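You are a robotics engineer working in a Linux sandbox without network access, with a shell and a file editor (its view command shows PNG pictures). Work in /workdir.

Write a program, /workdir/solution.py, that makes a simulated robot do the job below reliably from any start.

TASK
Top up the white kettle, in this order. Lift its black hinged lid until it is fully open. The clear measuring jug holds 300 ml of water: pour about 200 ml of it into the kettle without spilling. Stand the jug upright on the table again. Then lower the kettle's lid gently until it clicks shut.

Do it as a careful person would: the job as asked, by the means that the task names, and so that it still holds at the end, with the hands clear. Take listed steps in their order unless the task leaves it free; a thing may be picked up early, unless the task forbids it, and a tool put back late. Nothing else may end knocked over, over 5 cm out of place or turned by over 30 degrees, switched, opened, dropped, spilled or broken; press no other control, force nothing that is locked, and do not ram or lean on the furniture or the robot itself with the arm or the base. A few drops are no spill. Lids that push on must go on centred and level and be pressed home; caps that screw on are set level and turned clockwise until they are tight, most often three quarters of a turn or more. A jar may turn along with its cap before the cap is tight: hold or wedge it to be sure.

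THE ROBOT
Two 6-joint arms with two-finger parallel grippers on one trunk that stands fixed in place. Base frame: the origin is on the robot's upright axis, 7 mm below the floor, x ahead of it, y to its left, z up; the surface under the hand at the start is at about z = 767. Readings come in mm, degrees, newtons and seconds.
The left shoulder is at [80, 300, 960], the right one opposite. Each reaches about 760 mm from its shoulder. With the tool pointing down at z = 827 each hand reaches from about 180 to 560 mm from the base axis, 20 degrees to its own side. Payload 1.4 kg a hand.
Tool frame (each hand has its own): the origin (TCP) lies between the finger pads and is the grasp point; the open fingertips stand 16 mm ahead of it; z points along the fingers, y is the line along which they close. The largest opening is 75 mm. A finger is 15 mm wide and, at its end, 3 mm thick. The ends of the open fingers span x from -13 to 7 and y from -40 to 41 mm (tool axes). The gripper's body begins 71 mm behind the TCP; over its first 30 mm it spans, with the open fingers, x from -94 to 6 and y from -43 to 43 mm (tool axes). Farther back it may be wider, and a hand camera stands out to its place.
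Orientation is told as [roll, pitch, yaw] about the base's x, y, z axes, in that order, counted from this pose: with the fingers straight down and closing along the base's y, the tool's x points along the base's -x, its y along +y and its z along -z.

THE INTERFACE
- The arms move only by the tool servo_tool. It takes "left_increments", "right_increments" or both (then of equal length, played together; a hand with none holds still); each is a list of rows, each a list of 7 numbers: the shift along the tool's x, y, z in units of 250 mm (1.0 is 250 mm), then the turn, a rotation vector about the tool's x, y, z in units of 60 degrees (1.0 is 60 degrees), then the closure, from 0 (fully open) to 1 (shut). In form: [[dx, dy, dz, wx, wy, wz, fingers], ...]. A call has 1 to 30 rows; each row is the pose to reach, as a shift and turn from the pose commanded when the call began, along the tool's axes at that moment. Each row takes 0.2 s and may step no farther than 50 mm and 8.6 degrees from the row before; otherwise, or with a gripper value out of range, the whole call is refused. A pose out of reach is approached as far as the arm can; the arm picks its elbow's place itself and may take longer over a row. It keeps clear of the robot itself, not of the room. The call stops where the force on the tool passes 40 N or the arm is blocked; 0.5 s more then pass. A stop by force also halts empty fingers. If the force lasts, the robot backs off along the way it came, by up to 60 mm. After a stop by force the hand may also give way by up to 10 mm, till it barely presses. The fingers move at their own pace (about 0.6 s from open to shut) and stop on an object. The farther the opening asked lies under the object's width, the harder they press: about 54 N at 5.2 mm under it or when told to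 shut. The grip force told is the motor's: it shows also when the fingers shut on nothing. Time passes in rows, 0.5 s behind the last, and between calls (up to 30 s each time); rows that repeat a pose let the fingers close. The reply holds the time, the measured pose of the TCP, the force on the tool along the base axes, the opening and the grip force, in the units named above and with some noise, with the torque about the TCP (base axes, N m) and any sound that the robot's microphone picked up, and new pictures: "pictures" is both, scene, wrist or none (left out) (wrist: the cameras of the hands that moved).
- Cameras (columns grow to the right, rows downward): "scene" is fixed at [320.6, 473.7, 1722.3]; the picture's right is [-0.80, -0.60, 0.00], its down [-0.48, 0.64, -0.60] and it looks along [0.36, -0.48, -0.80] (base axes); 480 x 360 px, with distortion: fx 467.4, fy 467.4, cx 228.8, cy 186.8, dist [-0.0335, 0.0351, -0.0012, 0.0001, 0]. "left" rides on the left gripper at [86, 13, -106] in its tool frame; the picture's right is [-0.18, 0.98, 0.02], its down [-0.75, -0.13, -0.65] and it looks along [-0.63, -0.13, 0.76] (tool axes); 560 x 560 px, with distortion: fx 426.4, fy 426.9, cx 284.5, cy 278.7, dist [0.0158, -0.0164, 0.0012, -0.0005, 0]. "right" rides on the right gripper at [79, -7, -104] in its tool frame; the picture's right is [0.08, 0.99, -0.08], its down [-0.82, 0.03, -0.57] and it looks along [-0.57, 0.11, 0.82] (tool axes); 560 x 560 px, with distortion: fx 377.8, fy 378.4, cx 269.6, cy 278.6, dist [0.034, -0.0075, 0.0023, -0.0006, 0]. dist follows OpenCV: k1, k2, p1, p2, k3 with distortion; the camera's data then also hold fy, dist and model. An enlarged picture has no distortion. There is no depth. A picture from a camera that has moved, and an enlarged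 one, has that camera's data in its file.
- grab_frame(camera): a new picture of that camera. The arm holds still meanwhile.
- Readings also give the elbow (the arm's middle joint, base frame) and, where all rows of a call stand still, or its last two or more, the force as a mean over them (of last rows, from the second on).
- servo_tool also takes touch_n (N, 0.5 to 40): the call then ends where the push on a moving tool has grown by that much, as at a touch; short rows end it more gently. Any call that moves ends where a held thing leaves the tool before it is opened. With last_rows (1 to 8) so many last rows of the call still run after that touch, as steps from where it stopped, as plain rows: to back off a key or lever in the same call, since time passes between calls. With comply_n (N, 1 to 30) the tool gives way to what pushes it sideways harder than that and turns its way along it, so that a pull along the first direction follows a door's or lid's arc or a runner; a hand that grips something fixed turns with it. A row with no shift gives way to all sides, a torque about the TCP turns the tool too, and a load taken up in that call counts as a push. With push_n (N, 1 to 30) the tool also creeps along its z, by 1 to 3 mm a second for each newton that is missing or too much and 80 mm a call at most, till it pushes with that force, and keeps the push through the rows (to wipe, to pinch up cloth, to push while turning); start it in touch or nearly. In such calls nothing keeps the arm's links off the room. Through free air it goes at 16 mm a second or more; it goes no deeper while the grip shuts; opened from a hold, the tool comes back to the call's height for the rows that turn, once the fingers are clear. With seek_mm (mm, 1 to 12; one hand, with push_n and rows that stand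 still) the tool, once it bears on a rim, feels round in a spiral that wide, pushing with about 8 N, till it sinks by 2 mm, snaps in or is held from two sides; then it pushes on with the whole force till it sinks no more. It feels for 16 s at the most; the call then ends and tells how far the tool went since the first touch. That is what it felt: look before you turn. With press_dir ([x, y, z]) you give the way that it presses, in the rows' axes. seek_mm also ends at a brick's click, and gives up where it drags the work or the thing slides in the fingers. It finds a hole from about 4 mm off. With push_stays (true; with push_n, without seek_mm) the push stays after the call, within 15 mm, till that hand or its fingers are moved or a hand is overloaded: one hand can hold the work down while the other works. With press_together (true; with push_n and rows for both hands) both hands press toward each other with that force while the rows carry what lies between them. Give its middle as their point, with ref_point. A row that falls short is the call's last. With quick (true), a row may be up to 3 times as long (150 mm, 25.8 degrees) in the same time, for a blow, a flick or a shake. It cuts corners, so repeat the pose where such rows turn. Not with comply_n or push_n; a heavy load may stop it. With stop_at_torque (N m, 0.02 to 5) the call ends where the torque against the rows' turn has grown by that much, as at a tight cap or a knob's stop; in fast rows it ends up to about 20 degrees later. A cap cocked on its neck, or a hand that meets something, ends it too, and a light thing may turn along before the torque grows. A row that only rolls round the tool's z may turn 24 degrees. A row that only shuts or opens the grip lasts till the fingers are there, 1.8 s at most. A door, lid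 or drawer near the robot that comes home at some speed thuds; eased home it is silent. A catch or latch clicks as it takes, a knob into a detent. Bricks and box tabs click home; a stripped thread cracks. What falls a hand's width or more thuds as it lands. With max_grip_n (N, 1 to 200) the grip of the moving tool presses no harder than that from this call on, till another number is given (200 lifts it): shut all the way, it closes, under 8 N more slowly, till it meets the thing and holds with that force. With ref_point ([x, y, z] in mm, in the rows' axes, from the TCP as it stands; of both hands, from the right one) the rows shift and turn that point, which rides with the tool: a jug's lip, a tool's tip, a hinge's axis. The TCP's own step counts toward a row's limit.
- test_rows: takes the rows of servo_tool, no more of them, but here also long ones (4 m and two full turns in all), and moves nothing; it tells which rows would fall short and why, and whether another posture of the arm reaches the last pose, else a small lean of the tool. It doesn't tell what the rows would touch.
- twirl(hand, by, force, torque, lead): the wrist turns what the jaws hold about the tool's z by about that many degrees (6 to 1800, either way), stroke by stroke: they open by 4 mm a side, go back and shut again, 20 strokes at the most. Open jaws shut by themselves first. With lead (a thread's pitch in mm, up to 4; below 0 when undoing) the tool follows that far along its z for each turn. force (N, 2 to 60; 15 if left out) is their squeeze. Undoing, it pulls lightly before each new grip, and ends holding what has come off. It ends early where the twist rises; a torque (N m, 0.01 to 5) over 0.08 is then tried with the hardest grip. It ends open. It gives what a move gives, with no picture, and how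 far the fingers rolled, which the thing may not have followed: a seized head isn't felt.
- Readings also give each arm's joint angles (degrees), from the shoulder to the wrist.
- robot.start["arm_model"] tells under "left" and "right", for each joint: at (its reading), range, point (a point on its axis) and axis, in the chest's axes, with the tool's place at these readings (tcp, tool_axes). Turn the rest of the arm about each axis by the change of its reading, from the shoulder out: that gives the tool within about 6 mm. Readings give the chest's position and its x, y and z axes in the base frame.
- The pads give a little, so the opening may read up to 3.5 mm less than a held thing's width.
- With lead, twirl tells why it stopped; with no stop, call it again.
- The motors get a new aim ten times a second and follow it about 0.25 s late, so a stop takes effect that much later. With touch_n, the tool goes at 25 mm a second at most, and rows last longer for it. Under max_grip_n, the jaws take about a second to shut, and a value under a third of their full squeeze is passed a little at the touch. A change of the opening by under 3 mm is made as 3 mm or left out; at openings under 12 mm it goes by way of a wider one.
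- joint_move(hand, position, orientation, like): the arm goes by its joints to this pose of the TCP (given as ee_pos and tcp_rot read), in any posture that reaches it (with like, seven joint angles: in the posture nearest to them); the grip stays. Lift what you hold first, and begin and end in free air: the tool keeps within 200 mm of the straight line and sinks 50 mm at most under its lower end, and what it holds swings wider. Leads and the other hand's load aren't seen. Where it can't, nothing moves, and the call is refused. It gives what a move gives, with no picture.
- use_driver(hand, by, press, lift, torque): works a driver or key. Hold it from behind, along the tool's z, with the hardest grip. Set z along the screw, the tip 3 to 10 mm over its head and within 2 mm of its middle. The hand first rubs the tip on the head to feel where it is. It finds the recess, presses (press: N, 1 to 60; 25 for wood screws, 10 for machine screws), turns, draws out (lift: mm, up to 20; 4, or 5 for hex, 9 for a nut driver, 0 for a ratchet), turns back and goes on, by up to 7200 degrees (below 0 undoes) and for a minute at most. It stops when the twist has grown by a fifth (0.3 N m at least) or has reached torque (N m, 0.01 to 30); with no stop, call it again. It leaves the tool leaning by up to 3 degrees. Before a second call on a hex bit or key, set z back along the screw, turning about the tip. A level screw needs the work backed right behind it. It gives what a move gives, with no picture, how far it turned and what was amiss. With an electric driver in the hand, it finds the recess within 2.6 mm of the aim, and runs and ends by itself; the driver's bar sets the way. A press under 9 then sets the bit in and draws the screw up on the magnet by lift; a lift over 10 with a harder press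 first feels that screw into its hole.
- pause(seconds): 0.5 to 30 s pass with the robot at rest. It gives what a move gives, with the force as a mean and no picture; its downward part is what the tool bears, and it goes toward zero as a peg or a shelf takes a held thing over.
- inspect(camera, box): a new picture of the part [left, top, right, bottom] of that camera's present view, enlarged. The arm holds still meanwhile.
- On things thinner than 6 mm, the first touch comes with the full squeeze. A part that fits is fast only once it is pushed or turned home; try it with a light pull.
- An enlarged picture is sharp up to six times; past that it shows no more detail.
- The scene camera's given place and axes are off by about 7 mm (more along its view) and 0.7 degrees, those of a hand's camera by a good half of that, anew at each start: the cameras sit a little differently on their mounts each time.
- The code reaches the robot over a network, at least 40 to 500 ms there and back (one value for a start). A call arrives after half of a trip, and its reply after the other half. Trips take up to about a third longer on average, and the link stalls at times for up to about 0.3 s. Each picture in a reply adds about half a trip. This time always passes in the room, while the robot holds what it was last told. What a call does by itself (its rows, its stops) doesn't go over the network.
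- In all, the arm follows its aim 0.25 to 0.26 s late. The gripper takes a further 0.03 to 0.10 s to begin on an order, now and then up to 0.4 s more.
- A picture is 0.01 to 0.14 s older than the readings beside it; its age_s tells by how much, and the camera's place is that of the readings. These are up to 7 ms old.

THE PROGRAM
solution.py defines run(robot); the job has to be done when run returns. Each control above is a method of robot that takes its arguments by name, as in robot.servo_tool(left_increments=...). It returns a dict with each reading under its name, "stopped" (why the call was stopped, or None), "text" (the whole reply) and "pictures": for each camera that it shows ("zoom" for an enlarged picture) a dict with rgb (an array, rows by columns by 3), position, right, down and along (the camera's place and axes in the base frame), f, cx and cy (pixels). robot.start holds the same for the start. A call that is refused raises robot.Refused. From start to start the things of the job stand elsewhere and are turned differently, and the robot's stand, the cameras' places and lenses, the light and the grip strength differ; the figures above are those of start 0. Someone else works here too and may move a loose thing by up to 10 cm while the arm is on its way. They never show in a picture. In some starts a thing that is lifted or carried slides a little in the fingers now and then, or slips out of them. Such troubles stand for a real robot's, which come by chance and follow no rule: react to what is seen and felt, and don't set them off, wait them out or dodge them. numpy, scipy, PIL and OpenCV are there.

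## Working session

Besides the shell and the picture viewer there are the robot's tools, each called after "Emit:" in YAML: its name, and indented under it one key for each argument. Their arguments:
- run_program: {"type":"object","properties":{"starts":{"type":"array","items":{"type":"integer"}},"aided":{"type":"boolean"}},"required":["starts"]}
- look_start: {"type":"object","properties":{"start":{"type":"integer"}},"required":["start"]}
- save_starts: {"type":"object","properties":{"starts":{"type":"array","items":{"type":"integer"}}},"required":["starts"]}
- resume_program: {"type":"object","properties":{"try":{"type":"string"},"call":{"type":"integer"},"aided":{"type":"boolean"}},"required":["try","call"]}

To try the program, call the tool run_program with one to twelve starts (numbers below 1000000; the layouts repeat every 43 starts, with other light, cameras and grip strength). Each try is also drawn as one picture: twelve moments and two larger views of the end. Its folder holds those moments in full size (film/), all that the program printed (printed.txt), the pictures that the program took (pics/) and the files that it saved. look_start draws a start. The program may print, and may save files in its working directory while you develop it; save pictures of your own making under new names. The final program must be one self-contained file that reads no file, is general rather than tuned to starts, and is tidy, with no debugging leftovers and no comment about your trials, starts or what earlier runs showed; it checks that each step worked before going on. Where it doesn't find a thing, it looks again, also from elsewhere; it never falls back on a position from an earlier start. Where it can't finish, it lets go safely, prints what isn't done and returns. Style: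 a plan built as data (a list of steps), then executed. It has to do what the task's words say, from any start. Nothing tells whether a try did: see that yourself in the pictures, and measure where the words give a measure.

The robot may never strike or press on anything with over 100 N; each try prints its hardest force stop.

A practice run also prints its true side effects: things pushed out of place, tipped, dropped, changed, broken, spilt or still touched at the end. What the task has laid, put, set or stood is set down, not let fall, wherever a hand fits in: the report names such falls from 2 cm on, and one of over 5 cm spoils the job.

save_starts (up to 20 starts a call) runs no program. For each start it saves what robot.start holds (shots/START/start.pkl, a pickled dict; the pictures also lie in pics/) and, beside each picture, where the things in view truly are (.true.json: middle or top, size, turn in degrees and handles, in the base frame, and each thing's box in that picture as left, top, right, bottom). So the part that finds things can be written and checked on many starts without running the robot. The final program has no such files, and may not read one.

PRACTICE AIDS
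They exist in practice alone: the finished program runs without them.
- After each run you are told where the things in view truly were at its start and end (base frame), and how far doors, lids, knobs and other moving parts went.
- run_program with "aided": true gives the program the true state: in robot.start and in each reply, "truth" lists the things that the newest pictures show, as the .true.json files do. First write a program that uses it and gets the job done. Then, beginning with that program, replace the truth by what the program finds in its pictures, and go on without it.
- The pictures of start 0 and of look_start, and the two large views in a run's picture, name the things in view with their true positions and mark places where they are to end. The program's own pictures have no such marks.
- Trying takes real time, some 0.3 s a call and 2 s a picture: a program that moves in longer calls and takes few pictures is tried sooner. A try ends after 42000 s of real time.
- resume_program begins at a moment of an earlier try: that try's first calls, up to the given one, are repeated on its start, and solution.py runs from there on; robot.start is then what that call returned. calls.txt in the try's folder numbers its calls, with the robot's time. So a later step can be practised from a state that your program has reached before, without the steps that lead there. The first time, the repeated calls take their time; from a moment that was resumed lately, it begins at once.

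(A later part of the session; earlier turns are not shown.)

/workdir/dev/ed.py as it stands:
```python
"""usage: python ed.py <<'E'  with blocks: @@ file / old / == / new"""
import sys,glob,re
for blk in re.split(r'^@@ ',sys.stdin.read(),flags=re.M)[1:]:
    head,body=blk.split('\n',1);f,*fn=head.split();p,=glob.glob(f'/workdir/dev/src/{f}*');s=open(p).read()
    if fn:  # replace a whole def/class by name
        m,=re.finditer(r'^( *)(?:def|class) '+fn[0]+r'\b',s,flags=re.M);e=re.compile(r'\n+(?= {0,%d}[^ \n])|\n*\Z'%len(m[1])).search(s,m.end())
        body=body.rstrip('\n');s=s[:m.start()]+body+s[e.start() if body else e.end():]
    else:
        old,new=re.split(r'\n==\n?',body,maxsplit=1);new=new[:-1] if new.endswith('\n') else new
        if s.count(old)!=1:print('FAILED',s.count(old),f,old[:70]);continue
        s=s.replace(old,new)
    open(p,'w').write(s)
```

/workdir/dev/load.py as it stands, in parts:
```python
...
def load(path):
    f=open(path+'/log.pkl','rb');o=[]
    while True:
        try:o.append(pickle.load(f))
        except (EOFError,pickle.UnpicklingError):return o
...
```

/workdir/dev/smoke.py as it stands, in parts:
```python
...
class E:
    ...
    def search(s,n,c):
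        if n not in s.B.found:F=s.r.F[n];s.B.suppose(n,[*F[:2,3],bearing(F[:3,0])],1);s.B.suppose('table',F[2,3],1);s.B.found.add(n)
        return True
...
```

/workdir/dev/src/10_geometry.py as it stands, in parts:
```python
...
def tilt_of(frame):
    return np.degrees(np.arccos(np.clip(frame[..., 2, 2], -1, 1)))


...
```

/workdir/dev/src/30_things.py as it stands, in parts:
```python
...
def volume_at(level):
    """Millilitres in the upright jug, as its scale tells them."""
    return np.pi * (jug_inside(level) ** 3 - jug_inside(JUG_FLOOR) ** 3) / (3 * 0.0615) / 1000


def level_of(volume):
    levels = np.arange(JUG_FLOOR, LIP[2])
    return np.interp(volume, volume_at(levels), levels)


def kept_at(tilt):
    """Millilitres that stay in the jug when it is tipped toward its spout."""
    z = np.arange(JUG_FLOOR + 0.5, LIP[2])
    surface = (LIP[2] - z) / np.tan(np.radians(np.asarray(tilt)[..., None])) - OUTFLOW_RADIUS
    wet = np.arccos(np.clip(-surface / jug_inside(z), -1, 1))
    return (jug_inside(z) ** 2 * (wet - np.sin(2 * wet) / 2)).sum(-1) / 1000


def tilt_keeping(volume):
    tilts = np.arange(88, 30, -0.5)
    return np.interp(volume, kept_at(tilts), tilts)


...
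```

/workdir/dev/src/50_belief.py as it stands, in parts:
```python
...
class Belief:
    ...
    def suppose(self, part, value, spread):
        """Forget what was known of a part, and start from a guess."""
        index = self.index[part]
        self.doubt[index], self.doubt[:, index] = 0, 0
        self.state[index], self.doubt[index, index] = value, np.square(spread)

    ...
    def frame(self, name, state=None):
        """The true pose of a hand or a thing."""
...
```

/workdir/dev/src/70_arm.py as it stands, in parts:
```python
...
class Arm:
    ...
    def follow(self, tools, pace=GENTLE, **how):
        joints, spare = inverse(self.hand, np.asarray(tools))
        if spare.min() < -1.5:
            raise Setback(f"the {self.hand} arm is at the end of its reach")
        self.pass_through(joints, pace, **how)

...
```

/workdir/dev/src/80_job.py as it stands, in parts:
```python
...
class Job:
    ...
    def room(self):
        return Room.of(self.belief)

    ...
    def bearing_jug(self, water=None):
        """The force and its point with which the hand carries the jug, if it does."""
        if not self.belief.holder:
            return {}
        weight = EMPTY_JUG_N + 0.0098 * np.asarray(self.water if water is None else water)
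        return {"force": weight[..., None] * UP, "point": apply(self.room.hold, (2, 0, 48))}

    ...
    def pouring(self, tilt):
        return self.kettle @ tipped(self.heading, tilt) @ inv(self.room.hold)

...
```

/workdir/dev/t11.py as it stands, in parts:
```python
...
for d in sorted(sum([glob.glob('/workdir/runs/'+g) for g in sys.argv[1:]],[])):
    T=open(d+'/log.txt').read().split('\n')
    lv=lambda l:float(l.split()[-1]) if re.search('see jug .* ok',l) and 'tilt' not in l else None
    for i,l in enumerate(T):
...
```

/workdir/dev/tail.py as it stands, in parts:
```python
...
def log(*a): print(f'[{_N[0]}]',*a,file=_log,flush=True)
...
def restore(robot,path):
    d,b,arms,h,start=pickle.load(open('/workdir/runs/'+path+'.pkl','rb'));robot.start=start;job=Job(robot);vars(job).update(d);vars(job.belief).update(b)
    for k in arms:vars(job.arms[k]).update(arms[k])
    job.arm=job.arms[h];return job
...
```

```bash
cd /workdir/dev && cat src/50_belief.py src/55_eyes.py src/70_arm.py
```

```text
# ---------------------------------------------------------------- what the pictures add up to

PLAY = np.array([0.15, 0.15, 0.15, 0.25, 0.25, 0.25])
# How far the jug may shift and turn in the pinch: as the fingers shut, between two looks, and when it slides.
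SWIVEL, CREEP, SLIDE = [3.5, 3.5, 2, 2.5, 2.5, 7], [0.3, 1, 1, 2.5, 0.3, 1], [2, 8, 8, 7, 1.5, 6]


def read_tool(reading, hand):
    rotation = Rotation.from_euler("xyz", reading[hand + "_tcp_rot"], degrees=True).as_matrix()
    return pose(rotation, reading[hand + "_ee_pos"]) @ about("y", 180)


class Belief:
    """Where the things are and how far the robot's own readings are off, kept by a Kalman filter.

    A joint's true angle is its reading, a lasting offset, and some play that changes as the arm moves.
    """

    def __init__(self, start):
        parts = {"table": [8], "kettle": [20, 20, 15], "lid": [1], "jug": [20, 20, 15], "level": [4],
                 "hold": [1] * 6, "scene camera": [4.5, 4.5, 11, 0.45, 0.45, 0.45]}
        self.mounts = {"scene": View(start["pictures"]["scene"]).frame}
        self.joints, self.gaps = {}, {}
        for hand in SIDE:
            parts |= {hand + " offset": [0.45, 0.55, 0.55, 2.6, 1.5, 2.6], hand + " play": PLAY,
                      hand + " camera": [2.4, 2.4, 6, 0.3, 0.3, 0.3]}
            self.mounts[hand] = inv(read_tool(start, hand)) @ View(start["pictures"][hand]).frame
            self.joints[hand] = inverse(hand, read_tool(start, hand))[0]
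            self.gaps[hand] = start[hand + "_finger_gap"]
        ends = np.cumsum([len(spread) for spread in parts.values()])
        self.index = {part: np.arange(end - len(parts[part]), end) for part, end in zip(parts, ends)}
        self.state, self.doubt = np.zeros(ends[-1]), np.diag(np.concatenate(list(parts.values())) ** 2)
        self.state[self.index["table"]] = TABLE_ABOUT
        self.state[self.index["level"]] = level_of(FILLED_ML)
        self.holder, self.hold, self.found = None, np.eye(4), set()

    def __getitem__(self, part):
        return self.state[self.index[part]].squeeze()

    def spread(self, part):
        return np.sqrt(self.doubt.diagonal()[self.index[part]]).squeeze()

    def suppose(self, part, value, spread):
        """Forget what was known of a part, and start from a guess."""
        index = self.index[part]
        self.doubt[index], self.doubt[:, index] = 0, 0
        self.state[index], self.doubt[index, index] = value, np.square(spread)

    def loosened(self, spreads):
        doubt = self.doubt.copy()
        for part, spread in spreads.items():
            doubt[self.index[part], self.index[part]] += np.square(spread)
        return doubt

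    def moved(self, hand, tool):
        """Take in a new reading of a tool's pose."""
        joints, play = inverse(hand, tool)[0], self.index[hand + " play"]
        kept = np.exp(-norm(joints - self.joints[hand]))
        self.state[play] *= kept
        self.doubt[play] *= kept
        self.doubt[:, play] *= kept
        self.doubt[play, play] += (1 - kept ** 2) * PLAY ** 2
        self.joints[hand] = joints

    def took_jug(self, hand):
        self.hold, self.holder = inv(self.frame(hand)) @ self.frame("jug"), hand
        self.suppose("hold", 0, SWIVEL)

    def left_jug(self):
        jug, self.holder = self.frame("jug"), None
        self.suppose("jug", [*jug[:2, 3], bearing(jug[:3, 0])], [5, 5, 4])

    def offsets(self, hand, state=None):
        state = self.state if state is None else state
        return np.radians(state[..., self.index[hand + " offset"]] + state[..., self.index[hand + " play"]])

    def true_joints(self, hand, state=None):
        return self.joints[hand] + self.offsets(hand, state)

    def frame(self, name, state=None):
        """The true pose of a hand or a thing."""
        state = self.state if state is None else state
        if name in SIDE:
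            return forward(name, self.true_joints(name, state))
        if name == "jug" and self.holder:
            pinched = inv(self.hold)[:3, 3]
            pivot = shift(*pinched) @ about("z", bearing(pinched))  # x across the jug's wall, y along it
            return self.frame(self.holder, state) @ self.hold @ pivot @ nudge(state[..., self.index["hold"]]) @ inv(pivot)
        return self.stand(name, state)

    def stand(self, name, state=None):
        """The pose in which a thing stands, or last stood, on the table."""
        state = self.state if state is None else state
        x, y, yaw = np.moveaxis(state[..., self.index[name]], -1, 0)
        return shift(x, y, state[..., self.index["table"][0]]) @ about("z", yaw)

    def camera(self, camera, state=None):
        state = self.state if state is None else state
        mount = self.mounts[camera] @ nudge(state[..., self.index[camera + " camera"]])
        return self.frame(camera, state) @ mount if camera in SIDE else mount

    def expect(self, name, camera):
        """A thing's pose in a camera's frame, the value that shapes its outline, and how both follow the state."""
        states = self.state + 0.01 * np.eye(len(self.state) + 1, len(self.state), -1)
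        frames = inv(self.camera(camera, states)) @ self.frame(name, states)
        if name in SIDE:
            values = np.full(len(states), self.gaps[name])
        else:
            values = states[:, self.index["lid" if name == "kettle" else "level"][0]]
        return frames[0], values[0], np.c_[six_of(inv(frames[0]) @ frames[1:]), values[1:] - values[0]].T / 0.01

    def learn(self, name, camera, fit):
        """Take in the fit of an outline that was begun from what is expected now."""
        before = self.state
        first_frame, first_value, _ = self.expect(name, camera)
        for _ in range(3):
            frame, value, slopes = self.expect(name, camera)
            spread = slopes @ self.doubt @ slopes.T + FIT_NOISE
            gain = self.doubt @ slopes.T @ inv(spread)
            explained = np.r_[six_of(inv(first_frame) @ frame), value - first_value]
            self.state = before + gain @ (fit.change - explained + slopes @ (self.state - before))
        self.doubt = self.doubt + gain @ (inv(inv(spread) + fit.certainty) - spread) @ gain.T
        self.doubt = (self.doubt + self.doubt.T) / 2
# ---------------------------------------------------------------- looking

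# faint: the weakest edge that counts; match and score: the least of a true fit; middle and size: a ball round it.
Looks = namedtuple("Looks", "outline body faint match score middle size")
LOOKS = {"kettle": Looks(kettle_outline, kettle_body, 0.03, 0.23, 27, (20, 0, 135), 165),
         "jug": Looks(jug_outline, jug_body, 0.012, 0.23, 22, (10, 0, 75), 115),
         "held jug": Looks(glass_outline, None, 0.012, 0.17, 15, (10, 0, 75), 125),
         "fingers": Looks(finger_outline, None, 0.03, 0.55, 15, None, None)}
LID_GUESSES = (2, LID_OPEN)


class Eyes:
    """Takes pictures and feeds what they show into the belief."""

    def __init__(self, robot, belief):
        self.robot, self.belief = robot, belief
        self.whole = {camera: View(robot.start["pictures"][camera]) for camera in belief.mounts}
        for hand in SIDE:
            self.track(hand, hand, self.whole[hand])

    def looks_of(self, name):
        return LOOKS["fingers" if name in SIDE else "held jug" if name == "jug" and self.belief.holder else name]

    def picture(self, camera, box=None):
        reply = self.robot.inspect(camera=camera, box=box) if box else self.robot.grab_frame(camera=camera)
        view = View(reply["pictures"]["zoom" if box else camera])
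        if camera in SIDE:
            self.belief.moved(camera, view.frame @ inv(self.belief.mounts[camera]))
        return view

    def close_up(self, camera, name, frame):
        """An enlarged picture of a thing at a pose in the camera's frame."""
        whole, looks = self.whole[camera], self.looks_of(name)
        middle = apply(frame, looks.middle)
        half = whole.size * np.clip(looks.size * whole.focal[1] / middle[2] / whole.size[1], 0.1, 0.5)
        centre = np.clip(whole.pixels(middle), half, whole.size - half)
        return self.picture(camera, np.r_[centre - half, centre + half].astype(int).tolist())

    def unhidden(self, camera, points):
        """Which points are hidden from a camera by neither an arm nor the kettle."""
        belief, eye, into_kettle = self.belief, self.belief.camera(camera)[:3, 3], inv(self.belief.frame("kettle"))
        hidden = behind_kettle(apply(into_kettle, points), apply(into_kettle, eye), belief["lid"])
        for hand in SIDE:
            hidden |= behind_balls(points, eye, *arm_balls(hand, belief.true_joints(hand), belief.gaps[hand]))
        return ~hidden

    def bare_table(self, camera, places):
        """Which places lie amid the same bare surface as the jug does."""
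        view, jug = self.picture(camera), self.belief.stand("jug")[:3, 3]
        points = (np.vstack([jug, places])[:, None] + polar(80, np.arange(0, 360, 10), 0)).reshape(-1, 3)
        pixels = view.pixels(apply(inv(self.belief.camera(camera)), points))
        seen = (view.holds(pixels) & self.unhidden(camera, points)).reshape(-1, 36)
        tones = cv2.remap(view.tones, pixels.reshape(-1, 36, 2).astype(np.float32), None, cv2.INTER_LINEAR)
        if not seen[0].any():
            return np.zeros(len(places), bool)
        unlike = abs(tones - np.median(tones[0, seen[0]], 0)).max(-1) > 0.45
        return ((seen.mean(1) > 0.6) & ((seen & unlike).sum(1) < 3))[1:]

    def fit(self, name, camera, view, doubt):
        looks = self.looks_of(name)
        frame, value, slopes = self.belief.expect(name, camera)
        points = apply(self.belief.camera(camera), placed(looks.outline, frame, value, np.zeros(7))[:, :2].mean(1))
        shown = np.s_[:] if name in SIDE else self.unhidden(camera, points)
        return fit_outline(view, looks.outline, frame, value, slopes @ doubt @ slopes.T + FIT_NOISE, shown, looks.faint)

    def track(self, name, camera, view, may_have_slid=True):
        """Fit a thing where it is expected, or as if it had shifted a little. Tells whether it showed."""
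        belief, doubts = self.belief, [self.belief.doubt]
        held = name == "jug" and belief.holder
        if held and may_have_slid:
            doubts.append(belief.loosened({"hold": SLIDE}))
        elif not held and name not in SIDE:
            doubts.append(belief.loosened({name: [12, 12, 8]}))
        fits = [self.fit(name, camera, view, doubt) for doubt in doubts]
        best = int(fits[-1].score > 1.1 * fits[0].score + 10)
        if fits[best].match < self.looks_of(name).match or fits[best].score < self.looks_of(name).score:
            return False
        belief.doubt = doubts[best]
        belief.learn(name, camera, fits[best])
        return True

    def settle(self, name, camera, view, part, guesses, spread):
        """Suppose that one of some guesses at a part with which a thing fits best. Tells its score."""
        def score(guess):
            self.belief.suppose(part, guess, spread)
            return self.fit(name, camera, view, self.belief.doubt).score

        return score(max(guesses, key=score))

    def from_afar(self, camera, name, **how):
        """Look at a thing in an enlarged picture. Tells whether it showed."""
        return self.track(name, camera, self.close_up(camera, name, self.belief.expect(name, camera)[0]), **how)

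    def from_hand(self, hand, name):
        """Look at a thing with a hand's camera. Tells whether it showed."""
        view = self.picture(hand)
        if self.belief.gaps[hand] > FULL_GAP - 3:
            self.track(hand, hand, view)
        return self.track(name, hand, view)

    def likely_places(self, name, camera, view):
        """The places on the table where the picture is most like the thing's round body."""
        looks, eye = self.looks_of(name), self.belief.camera(camera)
        places = shift(*np.meshgrid(np.arange(150, 950, 6), np.arange(-800, 600, 6)), self.belief["table"])
        maps, score = view.edge_maps(looks.faint, 1.5), np.zeros(places.shape[:2])
        to_eye, value = eye[:3, 3] - places[..., :3, 3], self.belief.expect(name, camera)[1]
        distance = norm(to_eye[..., :2], axis=-1) // 100 * 100 + 50
        in_view = view.holds(view.pixels(apply(inv(eye) @ places, [(0, 0, 0), (0, 0, 150)]))).any(-1)
        for far in np.unique(distance[in_view]):
            here, body = in_view & (distance == far), looks.body(np.array([far, 0, to_eye[0, 0, 2]]), value)
            frames = inv(eye) @ places[here] @ about("z", bearing(to_eye[here]))
            score[here] = view.votes(maps, *(view.pixels(apply(frames, body[:, i])) for i in (0, 1))).sum(-1)
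        return [places[peak] for peak in peaks(score, 11, 4)]

    def likely_turns(self, name, camera, view, place):
        """The best guesses (x, y, yaw) for a thing that stands near a place."""
        looks, eye = self.looks_of(name), self.belief.camera(camera)
        maps, value = view.edge_maps(looks.faint, 2), self.belief.expect(name, camera)[1]
        places, yaws, score = place @ shift(*grid(*[np.arange(-15, 16, 2.5)] * 2)), np.arange(0, 360, 6), []
        for yaw in yaws:
            outline = looks.outline((inv(place @ about("z", yaw)) @ eye)[:3, 3], value)
            frames = inv(eye) @ places @ about("z", yaw)
            score.append(view.votes(maps, *(view.pixels(apply(frames, outline[:, i])) for i in (0, 1))).sum(-1))
        return [(*places[score[i].argmax(), :2, 3], yaws[i]) for i, _ in peaks(np.max(score, 1)[:, None], 7, 3)]

    def search(self, name, camera):
        """Look for a thing anywhere in a camera's view. Tells whether it was found."""
        belief, before = self.belief, (self.belief.state.copy(), self.belief.doubt.copy())
        for place in self.likely_places(name, camera, self.picture(camera)):
            view = self.close_up(camera, name, inv(belief.camera(camera)) @ place)
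            score = self.settle(name, camera, view, name, self.likely_turns(name, camera, view, place), [12, 12, 6])
            if name == "kettle":
                score = self.settle(name, camera, view, "lid", LID_GUESSES, 3)
            if score > 48 and self.track(name, camera, view):
                belief.found.add(name)
                return True
        belief.state, belief.doubt = before
        return False
# ---------------------------------------------------------------- moving an arm

STIFFNESS = np.array([80, 80, 80, 10, 10, 10]) * 1000.  # N mm for each radian that a joint gives way
FRICTION = np.radians([0.22, 0.62, 0.58, 0.42, 0.42, 0.38])  # so far a moving joint trails its command
BRISK, STEADY, GENTLE = (34, 6), (16, 3.5), (6, 2)  # mm and degrees a row
NO_FORCE = np.zeros(3)


class Arm:
    """Brings the true tool where it is wanted, allowing for the joints' offsets, friction and softness."""

    def __init__(self, robot, belief, hand):
        self.robot, self.belief, self.hand = robot, belief, hand
        self.commanded = read_tool(robot.start, hand)
        self.aim = inverse(hand, self.commanded)[0]
        self.lead, self.trim = np.zeros(6), np.zeros(6)
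        self.gap, self.sounds = FULL_GAP, ""

    @property
    def joints(self):
        return self.belief.true_joints(self.hand)

    @property
    def tool(self):
        return self.belief.frame(self.hand)

    def give(self, joints, force, point):
        """How far the joints give way when a point of the tool bears with a force."""
        places = apply(forward(self.hand, joints[:, None] + 1e-4 * np.eye(7, 6, -1)), point)
        return ((places[:, 1:] - places[:, :1]) / 1e-4 * np.reshape(force, (-1, 1, 3))).sum(-1) / STIFFNESS

    def pass_through(self, joints, pace, gap=None, force=NO_FORCE, point=(0, 0, 0), wait=0.2):
        """Move through true joint angles with an eased start and end, then wait for some seconds."""
        joints, gap = np.reshape(joints, (-1, 6)), self.gap if gap is None else gap
        aims = joints - self.belief.offsets(self.hand) + self.trim + self.give(joints, force, point)
        aims = np.linspace(np.vstack([self.aim, aims[:-1]]), aims, 8, axis=1).reshape(-1, 6)
        tools = forward(self.hand, aims)
        strides = norm(six_of(inv(tools[:-1]) @ tools[1:]).reshape(-1, 2, 3), axis=-1) / pace
        along = np.r_[0, np.cumsum(strides.max(1))]
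        count = int(along[-1]) + 3
        speed = np.minimum(np.minimum(np.arange(count) + 1, count - np.arange(count)), 3)
        rows, gaps = [self.commanded], []
        for part in np.r_[np.cumsum(speed) / speed.sum(), np.ones(round(wait / 0.2))]:
            aim = np.array([np.interp(part * along[-1], along, one) for one in aims.T])
            self.lead, self.aim = np.clip(self.lead + 4 * (aim - self.aim), -FRICTION, FRICTION), aim
            steps = between(rows[-1], forward(self.hand, aim + self.lead), 49, 8.4)
            rows.extend(steps)
            gaps.extend([self.gap + min(part, 1) * (gap - self.gap)] * len(steps))
        for call in np.array_split(np.arange(len(gaps)), -(-len(gaps) // 30)):
            self.send(np.array(rows)[call + 1], np.array(gaps)[call])

    def send(self, rows, gaps):
        steps = six_of(inv(self.commanded) @ rows) / [250, 250, 250, 60, 60, 60]
        closures = np.clip(1 - gaps / FULL_GAP, 0, 1)
        reply = self.robot.servo_tool(**{self.hand + "_increments": np.c_[steps, closures].tolist()})
        self.commanded, self.gap = rows[-1], gaps[-1]
        self.take_in(reply)
        if reply["stopped"] or any("out of reach" in key for key in reply):
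            self.start_anew(reply)
            raise Setback(f"the {self.hand} arm stopped: {reply['stopped'] or 'out of reach'}")

    def take_in(self, reply):
        self.belief.moved(self.hand, read_tool(reply, self.hand))
        self.belief.gaps[self.hand] = reply[self.hand + "_finger_gap"]
        self.sounds += str(reply.get("heard", ""))

    def start_anew(self, reply):
        """After a move that was cut short, agree with the robot on what is commanded."""
        self.commanded = read_tool(reply, self.hand)
        self.aim, self.lead, self.trim = inverse(self.hand, self.commanded)[0], np.zeros(6), np.zeros(6)
        if not reply["stopped"]:
            self.take_in(self.robot.joint_move(hand=self.hand, position=reply[self.hand + "_ee_pos"],
                                               orientation=reply[self.hand + "_tcp_rot"]))

    def follow(self, tools, pace=GENTLE, **how):
        joints, spare = inverse(self.hand, np.asarray(tools))
        if spare.min() < -1.5:
            raise Setback(f"the {self.hand} arm is at the end of its reach")
        self.pass_through(joints, pace, **how)

    def reach(self, tool, pace=GENTLE, spot=(0, 0, 0), lever=0.7, **how):
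        """Move to a pose in free air, and trim away what a spot of the tool falls short by.

        A degree counts as so many mm as lever tells. The big joints stick and slip, so the wrist does the fine work.
        """
        self.follow(tool, pace, **how)
        for _ in range(3):
            tools = forward(self.hand, self.joints + np.radians(np.eye(7, 6, -1))) @ shift(*spot)
            misses = six_of(inv(tool @ shift(*spot)) @ tools) * np.repeat([1, lever], 3)
            slopes = (misses[1:] - misses[0]).T
            if norm(misses[0, :3]) < 8:
                slopes[:, :3] = 0
            step = -np.linalg.solve(slopes.T @ slopes + np.diag([4, 4, 4, 1, 1, 1]), slopes.T @ misses[0])
            if norm(slopes @ step) < 2:
                break
            self.trim += np.radians(np.clip(0.8 * step, -3, 3))
            self.follow(tool, pace, **how)

    def rise(self, height, **how):
        """Go straight up, as far as the arm can."""
        tools = shift(z=np.linspace(0, height, 10)) @ self.tool
        joints, spare = inverse(self.hand, tools)
        self.pass_through(joints[np.minimum.accumulate(spare) >= min(spare[0], 0)], (10, 2), **how)

    def grip(self, gap):
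        self.send(np.array([self.commanded] * 3), np.full(3, gap))

    def relax(self):
        """Stop pushing against whatever holds the tool."""
        self.trim = np.zeros(6)
        self.pass_through(self.joints, STEADY)
```

```bash
cd /workdir/dev && cat > t17.py <<'E'
from load import *
import re
R=[]
for d in sorted(sum([glob.glob('/workdir/runs/'+g) for g in sys.argv[1:]],[])):
    try:T=open(d+'/log.txt').read().split('\n')
    except:continue
    lv=lambda l:float(l.split()[-1]) if re.search('see jug .* ok',l) and 'tilt' not in l else None
    for i,l in enumerate(T):
        if '<< pour' in l and '!!' not in T[i-1]:
            v0=[lv(x) for x in T[:i] if lv(x)][-1];nx=([k for k in range(i,len(T)) if '>> pour' in T[k]]+[len(T)])[0];v1=[lv(x) for x in T[i:nx] if lv(x)]
            j=max(k for k in range(i) if '>> pour' in T[k])
            M=[(int(re.match(r'\[(\d+)',x)[1]),*map(float,x[x.index('TILT')+5:].split())) for x in T[j:i] if 'TILT' in x]
            if len(M)!=3 or not v1:continue
            seen=[float(x.split()[-1]) for x in T[j:i] if 'see jug' in x and 'tilt' in x]
            L=load(d);tt=[L[m[0]][2].get('time_s',np.nan) for m in M]
            t0=[L[k][2]['time_s'] for k in range(M[0][0]) if 'time_s' in L[k][2]][-1]
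            r=[volume_at(v0),M[0][1],seen[-1] if seen else np.nan,M[0][-1],M[1][1],M[1][-1],volume_at(v1[-1]),tt[0]-t0,tt[1]-tt[0],tt[2]-tt[1]]
            R.append(r);print(d[14:].ljust(14),' '.join('%6.1f'%x for x in r),' kept %.0f'%kept_at(M[1][1]),'poured %.0f'%(r[0]-r[6]))
R=np.array(R)
for cols in ([4],[5],[2,4],[3,5],[0,4],[0,2,4]):
    A=np.c_[np.ones(len(R)),R[:,cols]-R[:,cols].mean(0)];x=np.linalg.lstsq(A,R[:,6],rcond=None)[0];print(cols,R[:,cols].mean(0).round(1),x.round(2),(A@x-R[:,6]).std().round(1))
print([(t,round(float(kept_at(t)))) for t in range(66,82,2)])
E
python t17.py '02[6-9]_*' '03[0-9]_*'
```

```text
032_start12     283.4   71.8   71.6   71.0   73.9   74.0   86.8    3.3    3.3    3.2  kept 61 poured 197
032_start16     302.2   70.8   71.2   72.0   72.0   73.0   93.7    3.4    3.2    3.0  kept 84 poured 208
032_start19     289.1   71.5   71.1   71.0   73.9   74.0   99.8    2.8    3.0    2.9  kept 61 poured 189
032_start23     294.8   70.3   70.4   70.0   74.3   74.0  107.5    3.3    3.7    3.1  kept 56 poured 187
032_start8      285.0   72.3   72.4   72.0   73.1   73.0   96.0    3.2    3.1    3.0  kept 70 poured 189
033_start26     292.4   71.1   71.0   71.0   74.1   74.0   99.8    3.0    2.7    3.1  kept 58 poured 193
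033_start28     281.8   71.6   71.3   71.0   75.8   75.0   78.4    3.1    2.9    3.1  kept 40 poured 203
033_start30     287.5   71.2   71.0   71.0   74.9   75.0   99.1    3.1    3.0    3.1  kept 49 poured 188
033_start35     285.8   71.0   71.3   71.0   75.5   75.0   80.7    2.8    2.7    3.0  kept 43 poured 205
033_start36     288.3   70.3   70.6   70.0   75.8   76.0   81.4    2.7    2.4    2.8  kept 40 poured 207
033_start37     309.5   68.9   69.0   69.0   74.2   74.0   92.2    2.8    2.4    2.8  kept 57 poured 217
033_start39     285.8   71.5   71.5   71.0   74.3   74.0  105.2    3.3    3.3    3.3  kept 56 poured 181
033_start41     305.4   68.7   68.2   68.0   77.4   78.0   51.8    2.8    2.9    3.1  kept 26 poured 254
[4] [74.6] [90.2 -7.9] 9.8
[5] [74.5] [90.2 -9.1] 8.2
[2, 4] [70.8 74.6] [90.2  2.5 -6.8] 9.5
[3, 5] [70.6 74.5] [90.2 -1.3 -9.9] 8.2
[0, 4] [291.6  74.6] [90.2 -0.4 -7.9] 9.2
[0, 2, 4] [291.6  70.8  74.6] [ 90.2  -2.3 -19.1 -16.6] 8.4
[(66, 175), (68, 142), (70, 112), (72, 84), (74, 59), (76, 38), (78, 21), (80, 8)]
```

```bash
cd /workdir/dev && python ed.py <<'E'
@@ 30
RUNS_OUT = (0.83, 0.58)  # the share of the water above the lip that leaves in each stage of a pour
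==
OVERTILT = 3  # makes up for the water that has no time to run out in a brief pour
@@ 80
            tilt = tilt_of(self.belief.frame("jug"))
            left = self.water - RUNS_OUT[0] * max(self.water - kept_at(tilt), 0)
            more = min(tilt_keeping(left - (left - goal) / RUNS_OUT[1]), 78) - tilt
            self.belief.suppose("level", level_of(goal), 3)
            self.arm.follow(self.pouring(tilt_of(down[-1] @ self.room.hold) + more), wait=0.4, **self.bearing_jug(left))
==
            more = tilts[-1] + OVERTILT - tilt_of(self.belief.frame("jug"))
            self.belief.suppose("level", level_of(goal), 3)
            self.arm.follow(self.pouring(tilt_of(down[-1] @ self.room.hold) + more), wait=0.4, **self.bearing_jug(goal + 40))
E
grep -n -A22 '>> lower_lid' ../runs/033_start41/log.txt | cut -c1-170; cat src/40_vision.py; cat tail.py
```

```text
139:[135] >> lower_lid
140-[135] WAY the lid 0.5 left [35, -1, 45]
141-[136] l t294 [ 426.  282. 1033.] miss [ 0.8 -0.3  0.6] [ 0.   0.1 -0.1 -0.  -0.2 -0.5] gap 74.1 lid 82.0
142-[137]  see kettle scene ok 0.53/160 0.54/160 [-0.  -0.8 -0.8 -0.4  0.4  0.1 -0.5] -> [584.5 179.9 260.7] 82.3
143-[138]  see kettle left ok 0.56/163 0.56/164 [-1.2  1.2 -1.7 -0.7  0.6  0.3  0.3] -> [584.8 179.7 260.8] 82.4
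144-[139] l t298 [ 575.  170. 1074.] miss [ 2.  -1.2  1.5] [-0.2  0.6 -1.3  0.4  0.3 -0.2] gap 32.4 lid 82.0
145-[140]  see kettle scene ok 0.53/159 0.53/159 [ 0.2 -0.4  0.3 -0.7  0.1 -0.3  0.2] -> [584.8 179.6 260.7] 82.4
146-[141]  see kettle left ok 0.55/40 0.54/39 [-0.2  0.9  0.2  0.7  0.5  0.  -0.3] -> [584.7 179.6 260.8] 82.3
147-[142] l t301 [ 571.  145. 1066.] miss [-0.1 -0.6 -4.2] [-0.1  0.3  0.3  0.   0.1  0. ] gap 32.4 lid 82.0
148-[143] l t303 [ 571.  145. 1066.] miss [ 0.4 -1.6 -2.7] [-0.1  0.1  0.8 -0.9 -0.5 -0.1] gap 32.4 lid 82.0
149-[144] l t305 [ 571.  145. 1046.] miss [ 1.6 -2.1 -0.9] [-0.1  0.3  0.1 -0.8 -0.5 -0.3] gap 32.4 lid 81.7
150-[145] l t307 [ 577.  184. 1036.] miss [1.8 0.4 1.7] [ 0.   0.3 -0.8  0.2 -0.   0. ] gap 32.4 lid 49.0
151-[146] l t310 [ 578.  191. 1032.] miss [ 0.6  1.  -1. ] [ 0.1  0.2  0.1 -0.3 -0.2  0.1] gap 60.1 lid 36.6
152-[148] l t318 [ 586.  237. 1008.] miss [1.2 0.5 1.1] [ 0.1  0.2 -0.3 -0.3 -0.5  0.1] gap 60.1 lid 2.9
153-[148] << lower_lid cpu2 k [581. 178. 753.] -99.0  m [477. -45. 753.] 29.0  lid 2.9 tab 755.9
154-[149] l t321 [ 426.  281. 1033.] miss [-1.1 -0.1 -1.2] [ 0.  -0.2  0.5 -0.2  0.1 -0. ] gap 74.9 lid 2.9
155-[150]  see kettle left ok 0.40/117 0.41/117 [-1.6  0.9  0.8 -0.2  0.3  0.4  6. ] -> [585.1 180.2 261.1] 87.8
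156-[151]  see kettle scene ok 0.37/111 0.37/112 [ 1.  -1.   0.2 -0.8 -0.2 -0.2  0.2] -> [584.4 179.6 260.9] 88.0
157-[151] >> recover
158-[152] l t324 [ 425.  281. 1032.] miss [-0.9 -0.5 -1.5] [-0.  -0.   0.4 -0.1  0.  -0. ] gap 74.9 lid 2.9
159-[154] l t327 [ 424.  280. 1075.] miss [ 0.3 -0.4  0.1] [-0.1 -0.   0.  -0.1  0.  -0.1] gap 74.9 lid 2.9
160-[155] l t333 [ 255.  308. 1186.] miss [-0.9  0.5  0.6] [ 0.2 -0.7  0.5 -0.5 -0.2  0.3] gap 74.9 lid 2.9
161-[155] >> find_things
# ---------------------------------------------------------------- fitting outlines to pictures

# change: of the pose (six numbers) and the value (one); match: the share of the outline that lies on edges.
Fit = namedtuple("Fit", "change certainty match score")
FIT_NOISE = np.diag([1.4, 1.4, 1.4, 0.6, 0.6, 0.5, 0.5]) ** 2


class View:
    """A picture, freed of distortion and made ready for finding edges."""

    def __init__(self, picture):
        axes = np.stack([picture["right"], picture["down"], picture["along"]], 1)
        self.frame = pose(Rotation.from_matrix(axes).as_matrix(), picture["position"])
        self.focal = np.array([picture["f"], picture.get("fy", picture["f"])])
        self.middle = np.array([picture["cx"], picture["cy"]])
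        self.rgb = picture["rgb"]
        self.size = np.array(self.rgb.shape[1::-1])
        if "dist" in picture:
            lens = np.vstack([np.c_[np.diag(self.focal), self.middle], [0, 0, 1]])
            maps = cv2.initUndistortRectifyMap(lens, np.array(picture["dist"]), None, lens,
                                               self.rgb.shape[1::-1], cv2.CV_32FC1)
            self.rgb = cv2.remap(self.rgb, *maps, cv2.INTER_CUBIC, borderMode=cv2.BORDER_REPLICATE)
        self.tones = cv2.GaussianBlur(np.log(self.rgb.astype(np.float32) + 40), (0, 0), 0.7)
        self.maps = {}

    def pixels(self, points):
        """Where points in the camera's frame show."""
        return points[..., :2] / np.maximum(points[..., 2:], 1) * self.focal + self.middle

    def holds(self, pixels):
        return ((pixels > 4) & (pixels < self.size - 5)).all(-1)

    def edge_maps(self, faint, blur):
        """For each of twelve directions, how clearly an edge faces that way at each pixel."""
        if (faint, blur) not in self.maps:
            slope = (cv2.Sobel(self.tones, -1, 1, 0) + 1j * cv2.Sobel(self.tones, -1, 0, 1)) / 8
            doubled = (slope ** 2).mean(2)
            maps = np.stack([np.exp(5 * np.cos(np.angle(doubled) - k * np.pi / 6) - 5) for k in range(12)])
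            maps = (maps - maps.mean(0)) * abs(doubled) / (abs(doubled) + faint ** 2)
            self.maps[faint, blur] = np.stack([cv2.GaussianBlur(one.astype(np.float32), (0, 0), blur) for one in maps])
        return self.maps[faint, blur]

    def votes(self, maps, start, end):
        """The support in the edge maps for edges between pixels."""
        facing = np.round((bearing(end - start) + 90) / 15).astype(int) % 12
        middle = np.round((start + end) / 2).astype(int)
        column, row = np.moveaxis(np.clip(middle, 0, self.size - 1), -1, 0)
        return maps[facing, row, column] * self.holds(middle)

    def edges_near(self, outline, reach, faint):
        """Across each edge of an outline in the camera's frame: its normal, and where and how clear real edges are."""
        start, end, inside = np.moveaxis(self.pixels(outline[:, :3]), 1, 0)
        normal = unit(end - start)[:, ::-1] * [-1, 1]
        normal *= np.where((normal * (inside - start)).sum(1, keepdims=True) < 0, -1, 1)
        steps = np.arange(-reach - 1, reach + 1.1, 0.5)
        spots = (start[:, None, None] + np.linspace(0.1, 0.9, 7)[:, None, None] * (end - start)[:, None, None]
                 + steps[:, None] * normal[:, None, None])
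        tones = cv2.remap(self.tones, spots.reshape(-1, len(steps), 2).astype(np.float32), None, cv2.INTER_LINEAR,
                          borderMode=cv2.BORDER_REPLICATE).reshape(len(start), 7, -1, 3).mean(1)
        jump = tones[:, 2:] - tones[:, :-2]
        red = (outline[:, 3] == RED).all(1)  # these are thin lines, not edges
        jump[red] = ((tones[red] - np.median(tones[red], 1, keepdims=True)) @ RED)[:, 1:-1, None].clip(0) * RED / 12
        strength = np.sqrt((jump ** 2).mean(2))
        before, at, after = strength[:, :-2], strength[:, 1:-1], strength[:, 2:]
        peak = (at > before) & (at >= after)
        offset = steps[2:-2] + peak * 0.25 * (after - before) / np.maximum(2 * at - before - after, 1e-9)
        tint = outline[:, None, 3]
        at = peak * np.where(tint.any(2), np.clip((jump[:, 1:-1] * tint).sum(2), 0, at), at)
        return normal, offset, at ** 2 / (at ** 2 + faint ** 2)


def placed(shape, frame, value, change):
    """A shape's outline in the camera's frame, after a change of its pose (six numbers) and its value (one)."""
    frame = frame @ nudge(change[:6])
    return moved(frame, shape(inv(frame)[:3, 3], value + change[6]))


def refine(view, shape, frame, value, spread, shown, faint, change):
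    """Draw an outline onto the picture's edges. Spread is the covariance of the change that is expected."""
    belief = inv(spread)
    for blur in (6, 3.5, 2, 1.3, 1):
        outline = placed(shape, frame, value, change)[shown]
        normal, offset, clear = view.edges_near(outline, max(int(3 * blur), 9), faint)
        points = outline[:, :2].mean(1)
        steps = frame @ nudge(change[:6] + 0.01 * np.eye(6)) @ inv(frame @ nudge(change[:6]))
        varied = points + (placed(shape, frame, value + 0.5, change)[shown][None, :, :2].mean(2) - points) / 50
        pixels = view.pixels(points)
        slopes = ((view.pixels(np.vstack([apply(steps, points), varied])) - pixels) * normal).sum(2).T / 0.01
        clear *= view.holds(pixels)[:, None]
        step = np.zeros(7)
        for _ in range(6):
            pull = clear * np.exp(-0.5 * ((offset - (slopes @ step)[:, None]) / blur) ** 2)
            weight = 1 / (pull.sum(1) + 0.15) / (2 * blur) ** 2
            certainty = slopes.T @ (slopes * (weight * pull.sum(1))[:, None])
            step = np.linalg.solve(certainty + belief, slopes.T @ (weight * (pull * offset).sum(1)) - belief @ change)
        change = change + step
    on, *beside = [(clear * np.exp(-0.5 * (offset - aside) ** 2)).max(1).sum() for aside in (0, -8, -5, 5, 8)]
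    hits = on - np.mean(beside)
    return Fit(change, certainty, hits / max(view.holds(pixels).sum(), 1), hits - 0.3 * change @ belief @ change)


def fit_outline(view, shape, frame, value, spread, shown, faint):
    """The best fit of an outline that is expected at a pose in the camera's frame."""
    outline = placed(shape, frame, value, np.zeros(7))[shown]
    outline = outline[view.holds(view.pixels(outline[:, 0]))]
    if len(outline) < 15:
        return Fit(np.zeros(7), np.zeros((7, 7)), 0, 0)
    middle = outline[:, 0].mean(0)
    slopes = (view.pixels(apply(frame @ nudge(0.01 * np.eye(7, 6)) @ inv(frame), middle)) - view.pixels(middle)).T / 0.01
    scatter = slopes @ spread @ slopes.T
    reach = 2 * int(np.clip(1.6 * np.sqrt(scatter.diagonal().max()), 3, 50))
    shifts = np.stack(np.meshgrid(*[np.arange(-reach, reach + 1, 2)] * 2), -1)
    start, end = (view.pixels(outline[:, i]) + shifts[:, :, None] for i in (0, 1))
    score = view.votes(view.edge_maps(faint, 2), start, end).sum(-1)
    fits = [refine(view, shape, frame, value, spread, shown, faint, spread @ slopes.T @ inv(scatter) @ shifts[peak])
            for peak in peaks(score, 5, 4)]
    if spread[5, 5] > 2.5 ** 2:  # a round body fits about as well when it is turned wrongly
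        change = max(fits, key=lambda fit: fit.score).change
        fits += [refine(view, shape, frame, value, spread, shown, faint, change + yaw * np.eye(7)[5]) for yaw in (-9, 9)]
    return max(fits, key=lambda fit: fit.score)


def peaks(score, width, count):
    score = score.astype(np.float32)
    found = map(tuple, np.argwhere(score == cv2.dilate(score, np.ones((width, width)))))
    return sorted(found, key=lambda peak: -score[peak])[:count]


# ================= DEV
import pickle,time,traceback
np.set_printoptions(precision=1,suppress=True,linewidth=200)
_log=open('log.txt','w');_N=[0];TR={}
def log(*a): print(f'[{_N[0]}]',*a,file=_log,flush=True)
def tfr(n):
    t=TR[n];return shift(*t['centre'][:2],t['foot_top_z'][0])@about('z',t['yaw'])@shift(-31.5 if n=='kettle' else -15)
def tru():
    o=[]
    for n in('kettle','measuring jug'):
        if n in TR:o+=[n[0],tfr(n)[:3,3].round(),TR[n]['yaw'],TR[n]['tilt'] or '']
    return ' '.join(map(str,o+['lid',TR['kettle lid']['now']])) if 'kettle lid' in TR else ''
class Rec:
    def __init__(s,robot):
        s.r=robot;s.start=robot.start;s.Refused=robot.Refused;s.f=open('log.pkl','wb');pickle.dump(('start',{},robot.start),s.f);TR.update({t['name']:t for t in robot.start.get('truth',[])})
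    def __getattr__(s,k):
        def f(**kw):
            _N[0]+=1;r=getattr(s.r,k)(**kw);pickle.dump((k,kw,r),s.f);s.f.flush();TR.update({t['name']:t for t in r.get('truth',[])});s.last=r
            x={k:v for k,v in r.items() if k not in s.start and k not in('truth','pictures','text') and 'allow' not in k and 'mean' not in k and v}
            if x and k=='servo_tool':log('EXTRA',x)
            return r
        return f
def _wrap(cls,name,after):
    f=getattr(cls,name)
    def g(s,*a,**k):
        r=f(s,*a,**k);after(s,r,*a,**k);return r
    setattr(cls,name,g)
_F=[];_ff=open('fits.pkl','wb');_fg=open('frames.pkl','wb')
def _tr(s,r,name,camera,view,may_have_slid=True):
    B=s.belief;fs=_F[-1 if name in SIDE or not may_have_slid else -2:];fr,val,_=B.expect(name,camera);out=placed(s.looks_of(name).outline,fr,val,np.zeros(7))
    sh=np.s_[:] if name in SIDE else s.unhidden(camera,apply(B.camera(camera),out[:,:2].mean(1)));out=out[sh]
    pickle.dump((_N[0],name,camera,r,fr,val,sh,B.holder,fs[-1].score),_fg);_fg.flush()
    pickle.dump((_N[0],name,r,out,s.looks_of(name).faint),_ff);_ff.flush()
    if name in SIDE or fs[0].score==0:return
    log(' see',name,camera,'ok' if r else 'NO',*['%.2f/%.0f'%(f.match,f.score) for f in fs],fs[0].change,'->',*((B['hold'],'tilt %.1f'%tilt_of(B.frame('jug'))) if name=='jug' and B.holder else (B[name],'%.1f'%val)))
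_wrap(Eyes,'fit',lambda s,r,*a:_F.append(r));_wrap(Eyes,'track',_tr)
def _pt(s,r,joints,*a,**k):
    q=np.reshape(joints,(-1,6))[-1];T=forward(s.hand,q);l=s.robot.last
    log(s.hand[0],'t%.0f'%l['time_s'],T[:3,3].round(),'miss',s.tool[:3,3]-T[:3,3],np.degrees(s.joints-q),'gap',l[s.hand+'_finger_gap'],*(['TILT %.1f'%tilt_of(s.belief.frame('jug')),TR['measuring jug']['tilt']] if s.belief.holder and TR else ['lid',TR['kettle lid']['now']] if TR else []))
_wrap(Arm,'pass_through',_pt)
_bw=best_way
def best_way(ways,what):
    w=_bw(ways,what)
    if 'look' not in what:log('WAY',what,'%.1f'%w.cost,w.hand,[(c if np.ndim(c)==0 else [(int(AROUND[i]),int(LEAN[i]),int(FLIP[i])) for i in range(len(PINCHES)) if np.allclose(PINCHES[i],c)] or np.r_[c[:2,3],bearing(c[:3,0])].round()) for c in map(lambda c:c.item() if isinstance(c,np.generic) else c,w.choice or [])])
    return w
def _act(name):
    f=getattr(Job,name)
    def g(s,*a,**k):
        log('>>',name);t=time.process_time()
        try:return f(s,*a,**k)
        except Exception as e:log('!!',name,repr(e));raise
        finally:
            log('<<',name,'cpu%.0f'%(time.process_time()-t),tru(),'tab %.1f'%s.belief['table'])
            d={k:v for k,v in vars(s).items() if k not in('eyes','arms','arm','belief')}
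            pickle.dump((d,vars(s.belief),{h:{k:v for k,v in vars(a).items() if k not in('robot','belief')} for h,a in s.arms.items()},s.arm.hand,s.eyes.robot.start),open(f'state{_N[0]}.pkl','wb'))
    g.__name__=name;setattr(Job,name,g)
for _n in 'raise_arms find_things turn_kettle lift_lid bring_jug take_jug aim_jug pour stand_jug lower_lid press_lid turn_kettle_back recover'.split():
    if hasattr(Job,_n):_act(_n)
if 'PLAN' in globals():PLAN[:]=[s._replace(actions=[getattr(Job,a.__name__) for a in s.actions]) for s in PLAN]
def restore(robot,path):
    d,b,arms,h,start=pickle.load(open('/workdir/runs/'+path+'.pkl','rb'));robot.start=start;job=Job(robot);vars(job).update(d);vars(job.belief).update(b)
    for k in arms:vars(job.arms[k]).update(arms[k])
    job.arm=job.arms[h];return job
_run=globals().get('run')
def run(robot):
    try:globals().get('trial',_run)(Rec(robot))
    except Exception:log(traceback.format_exc());print('CRASH')
```

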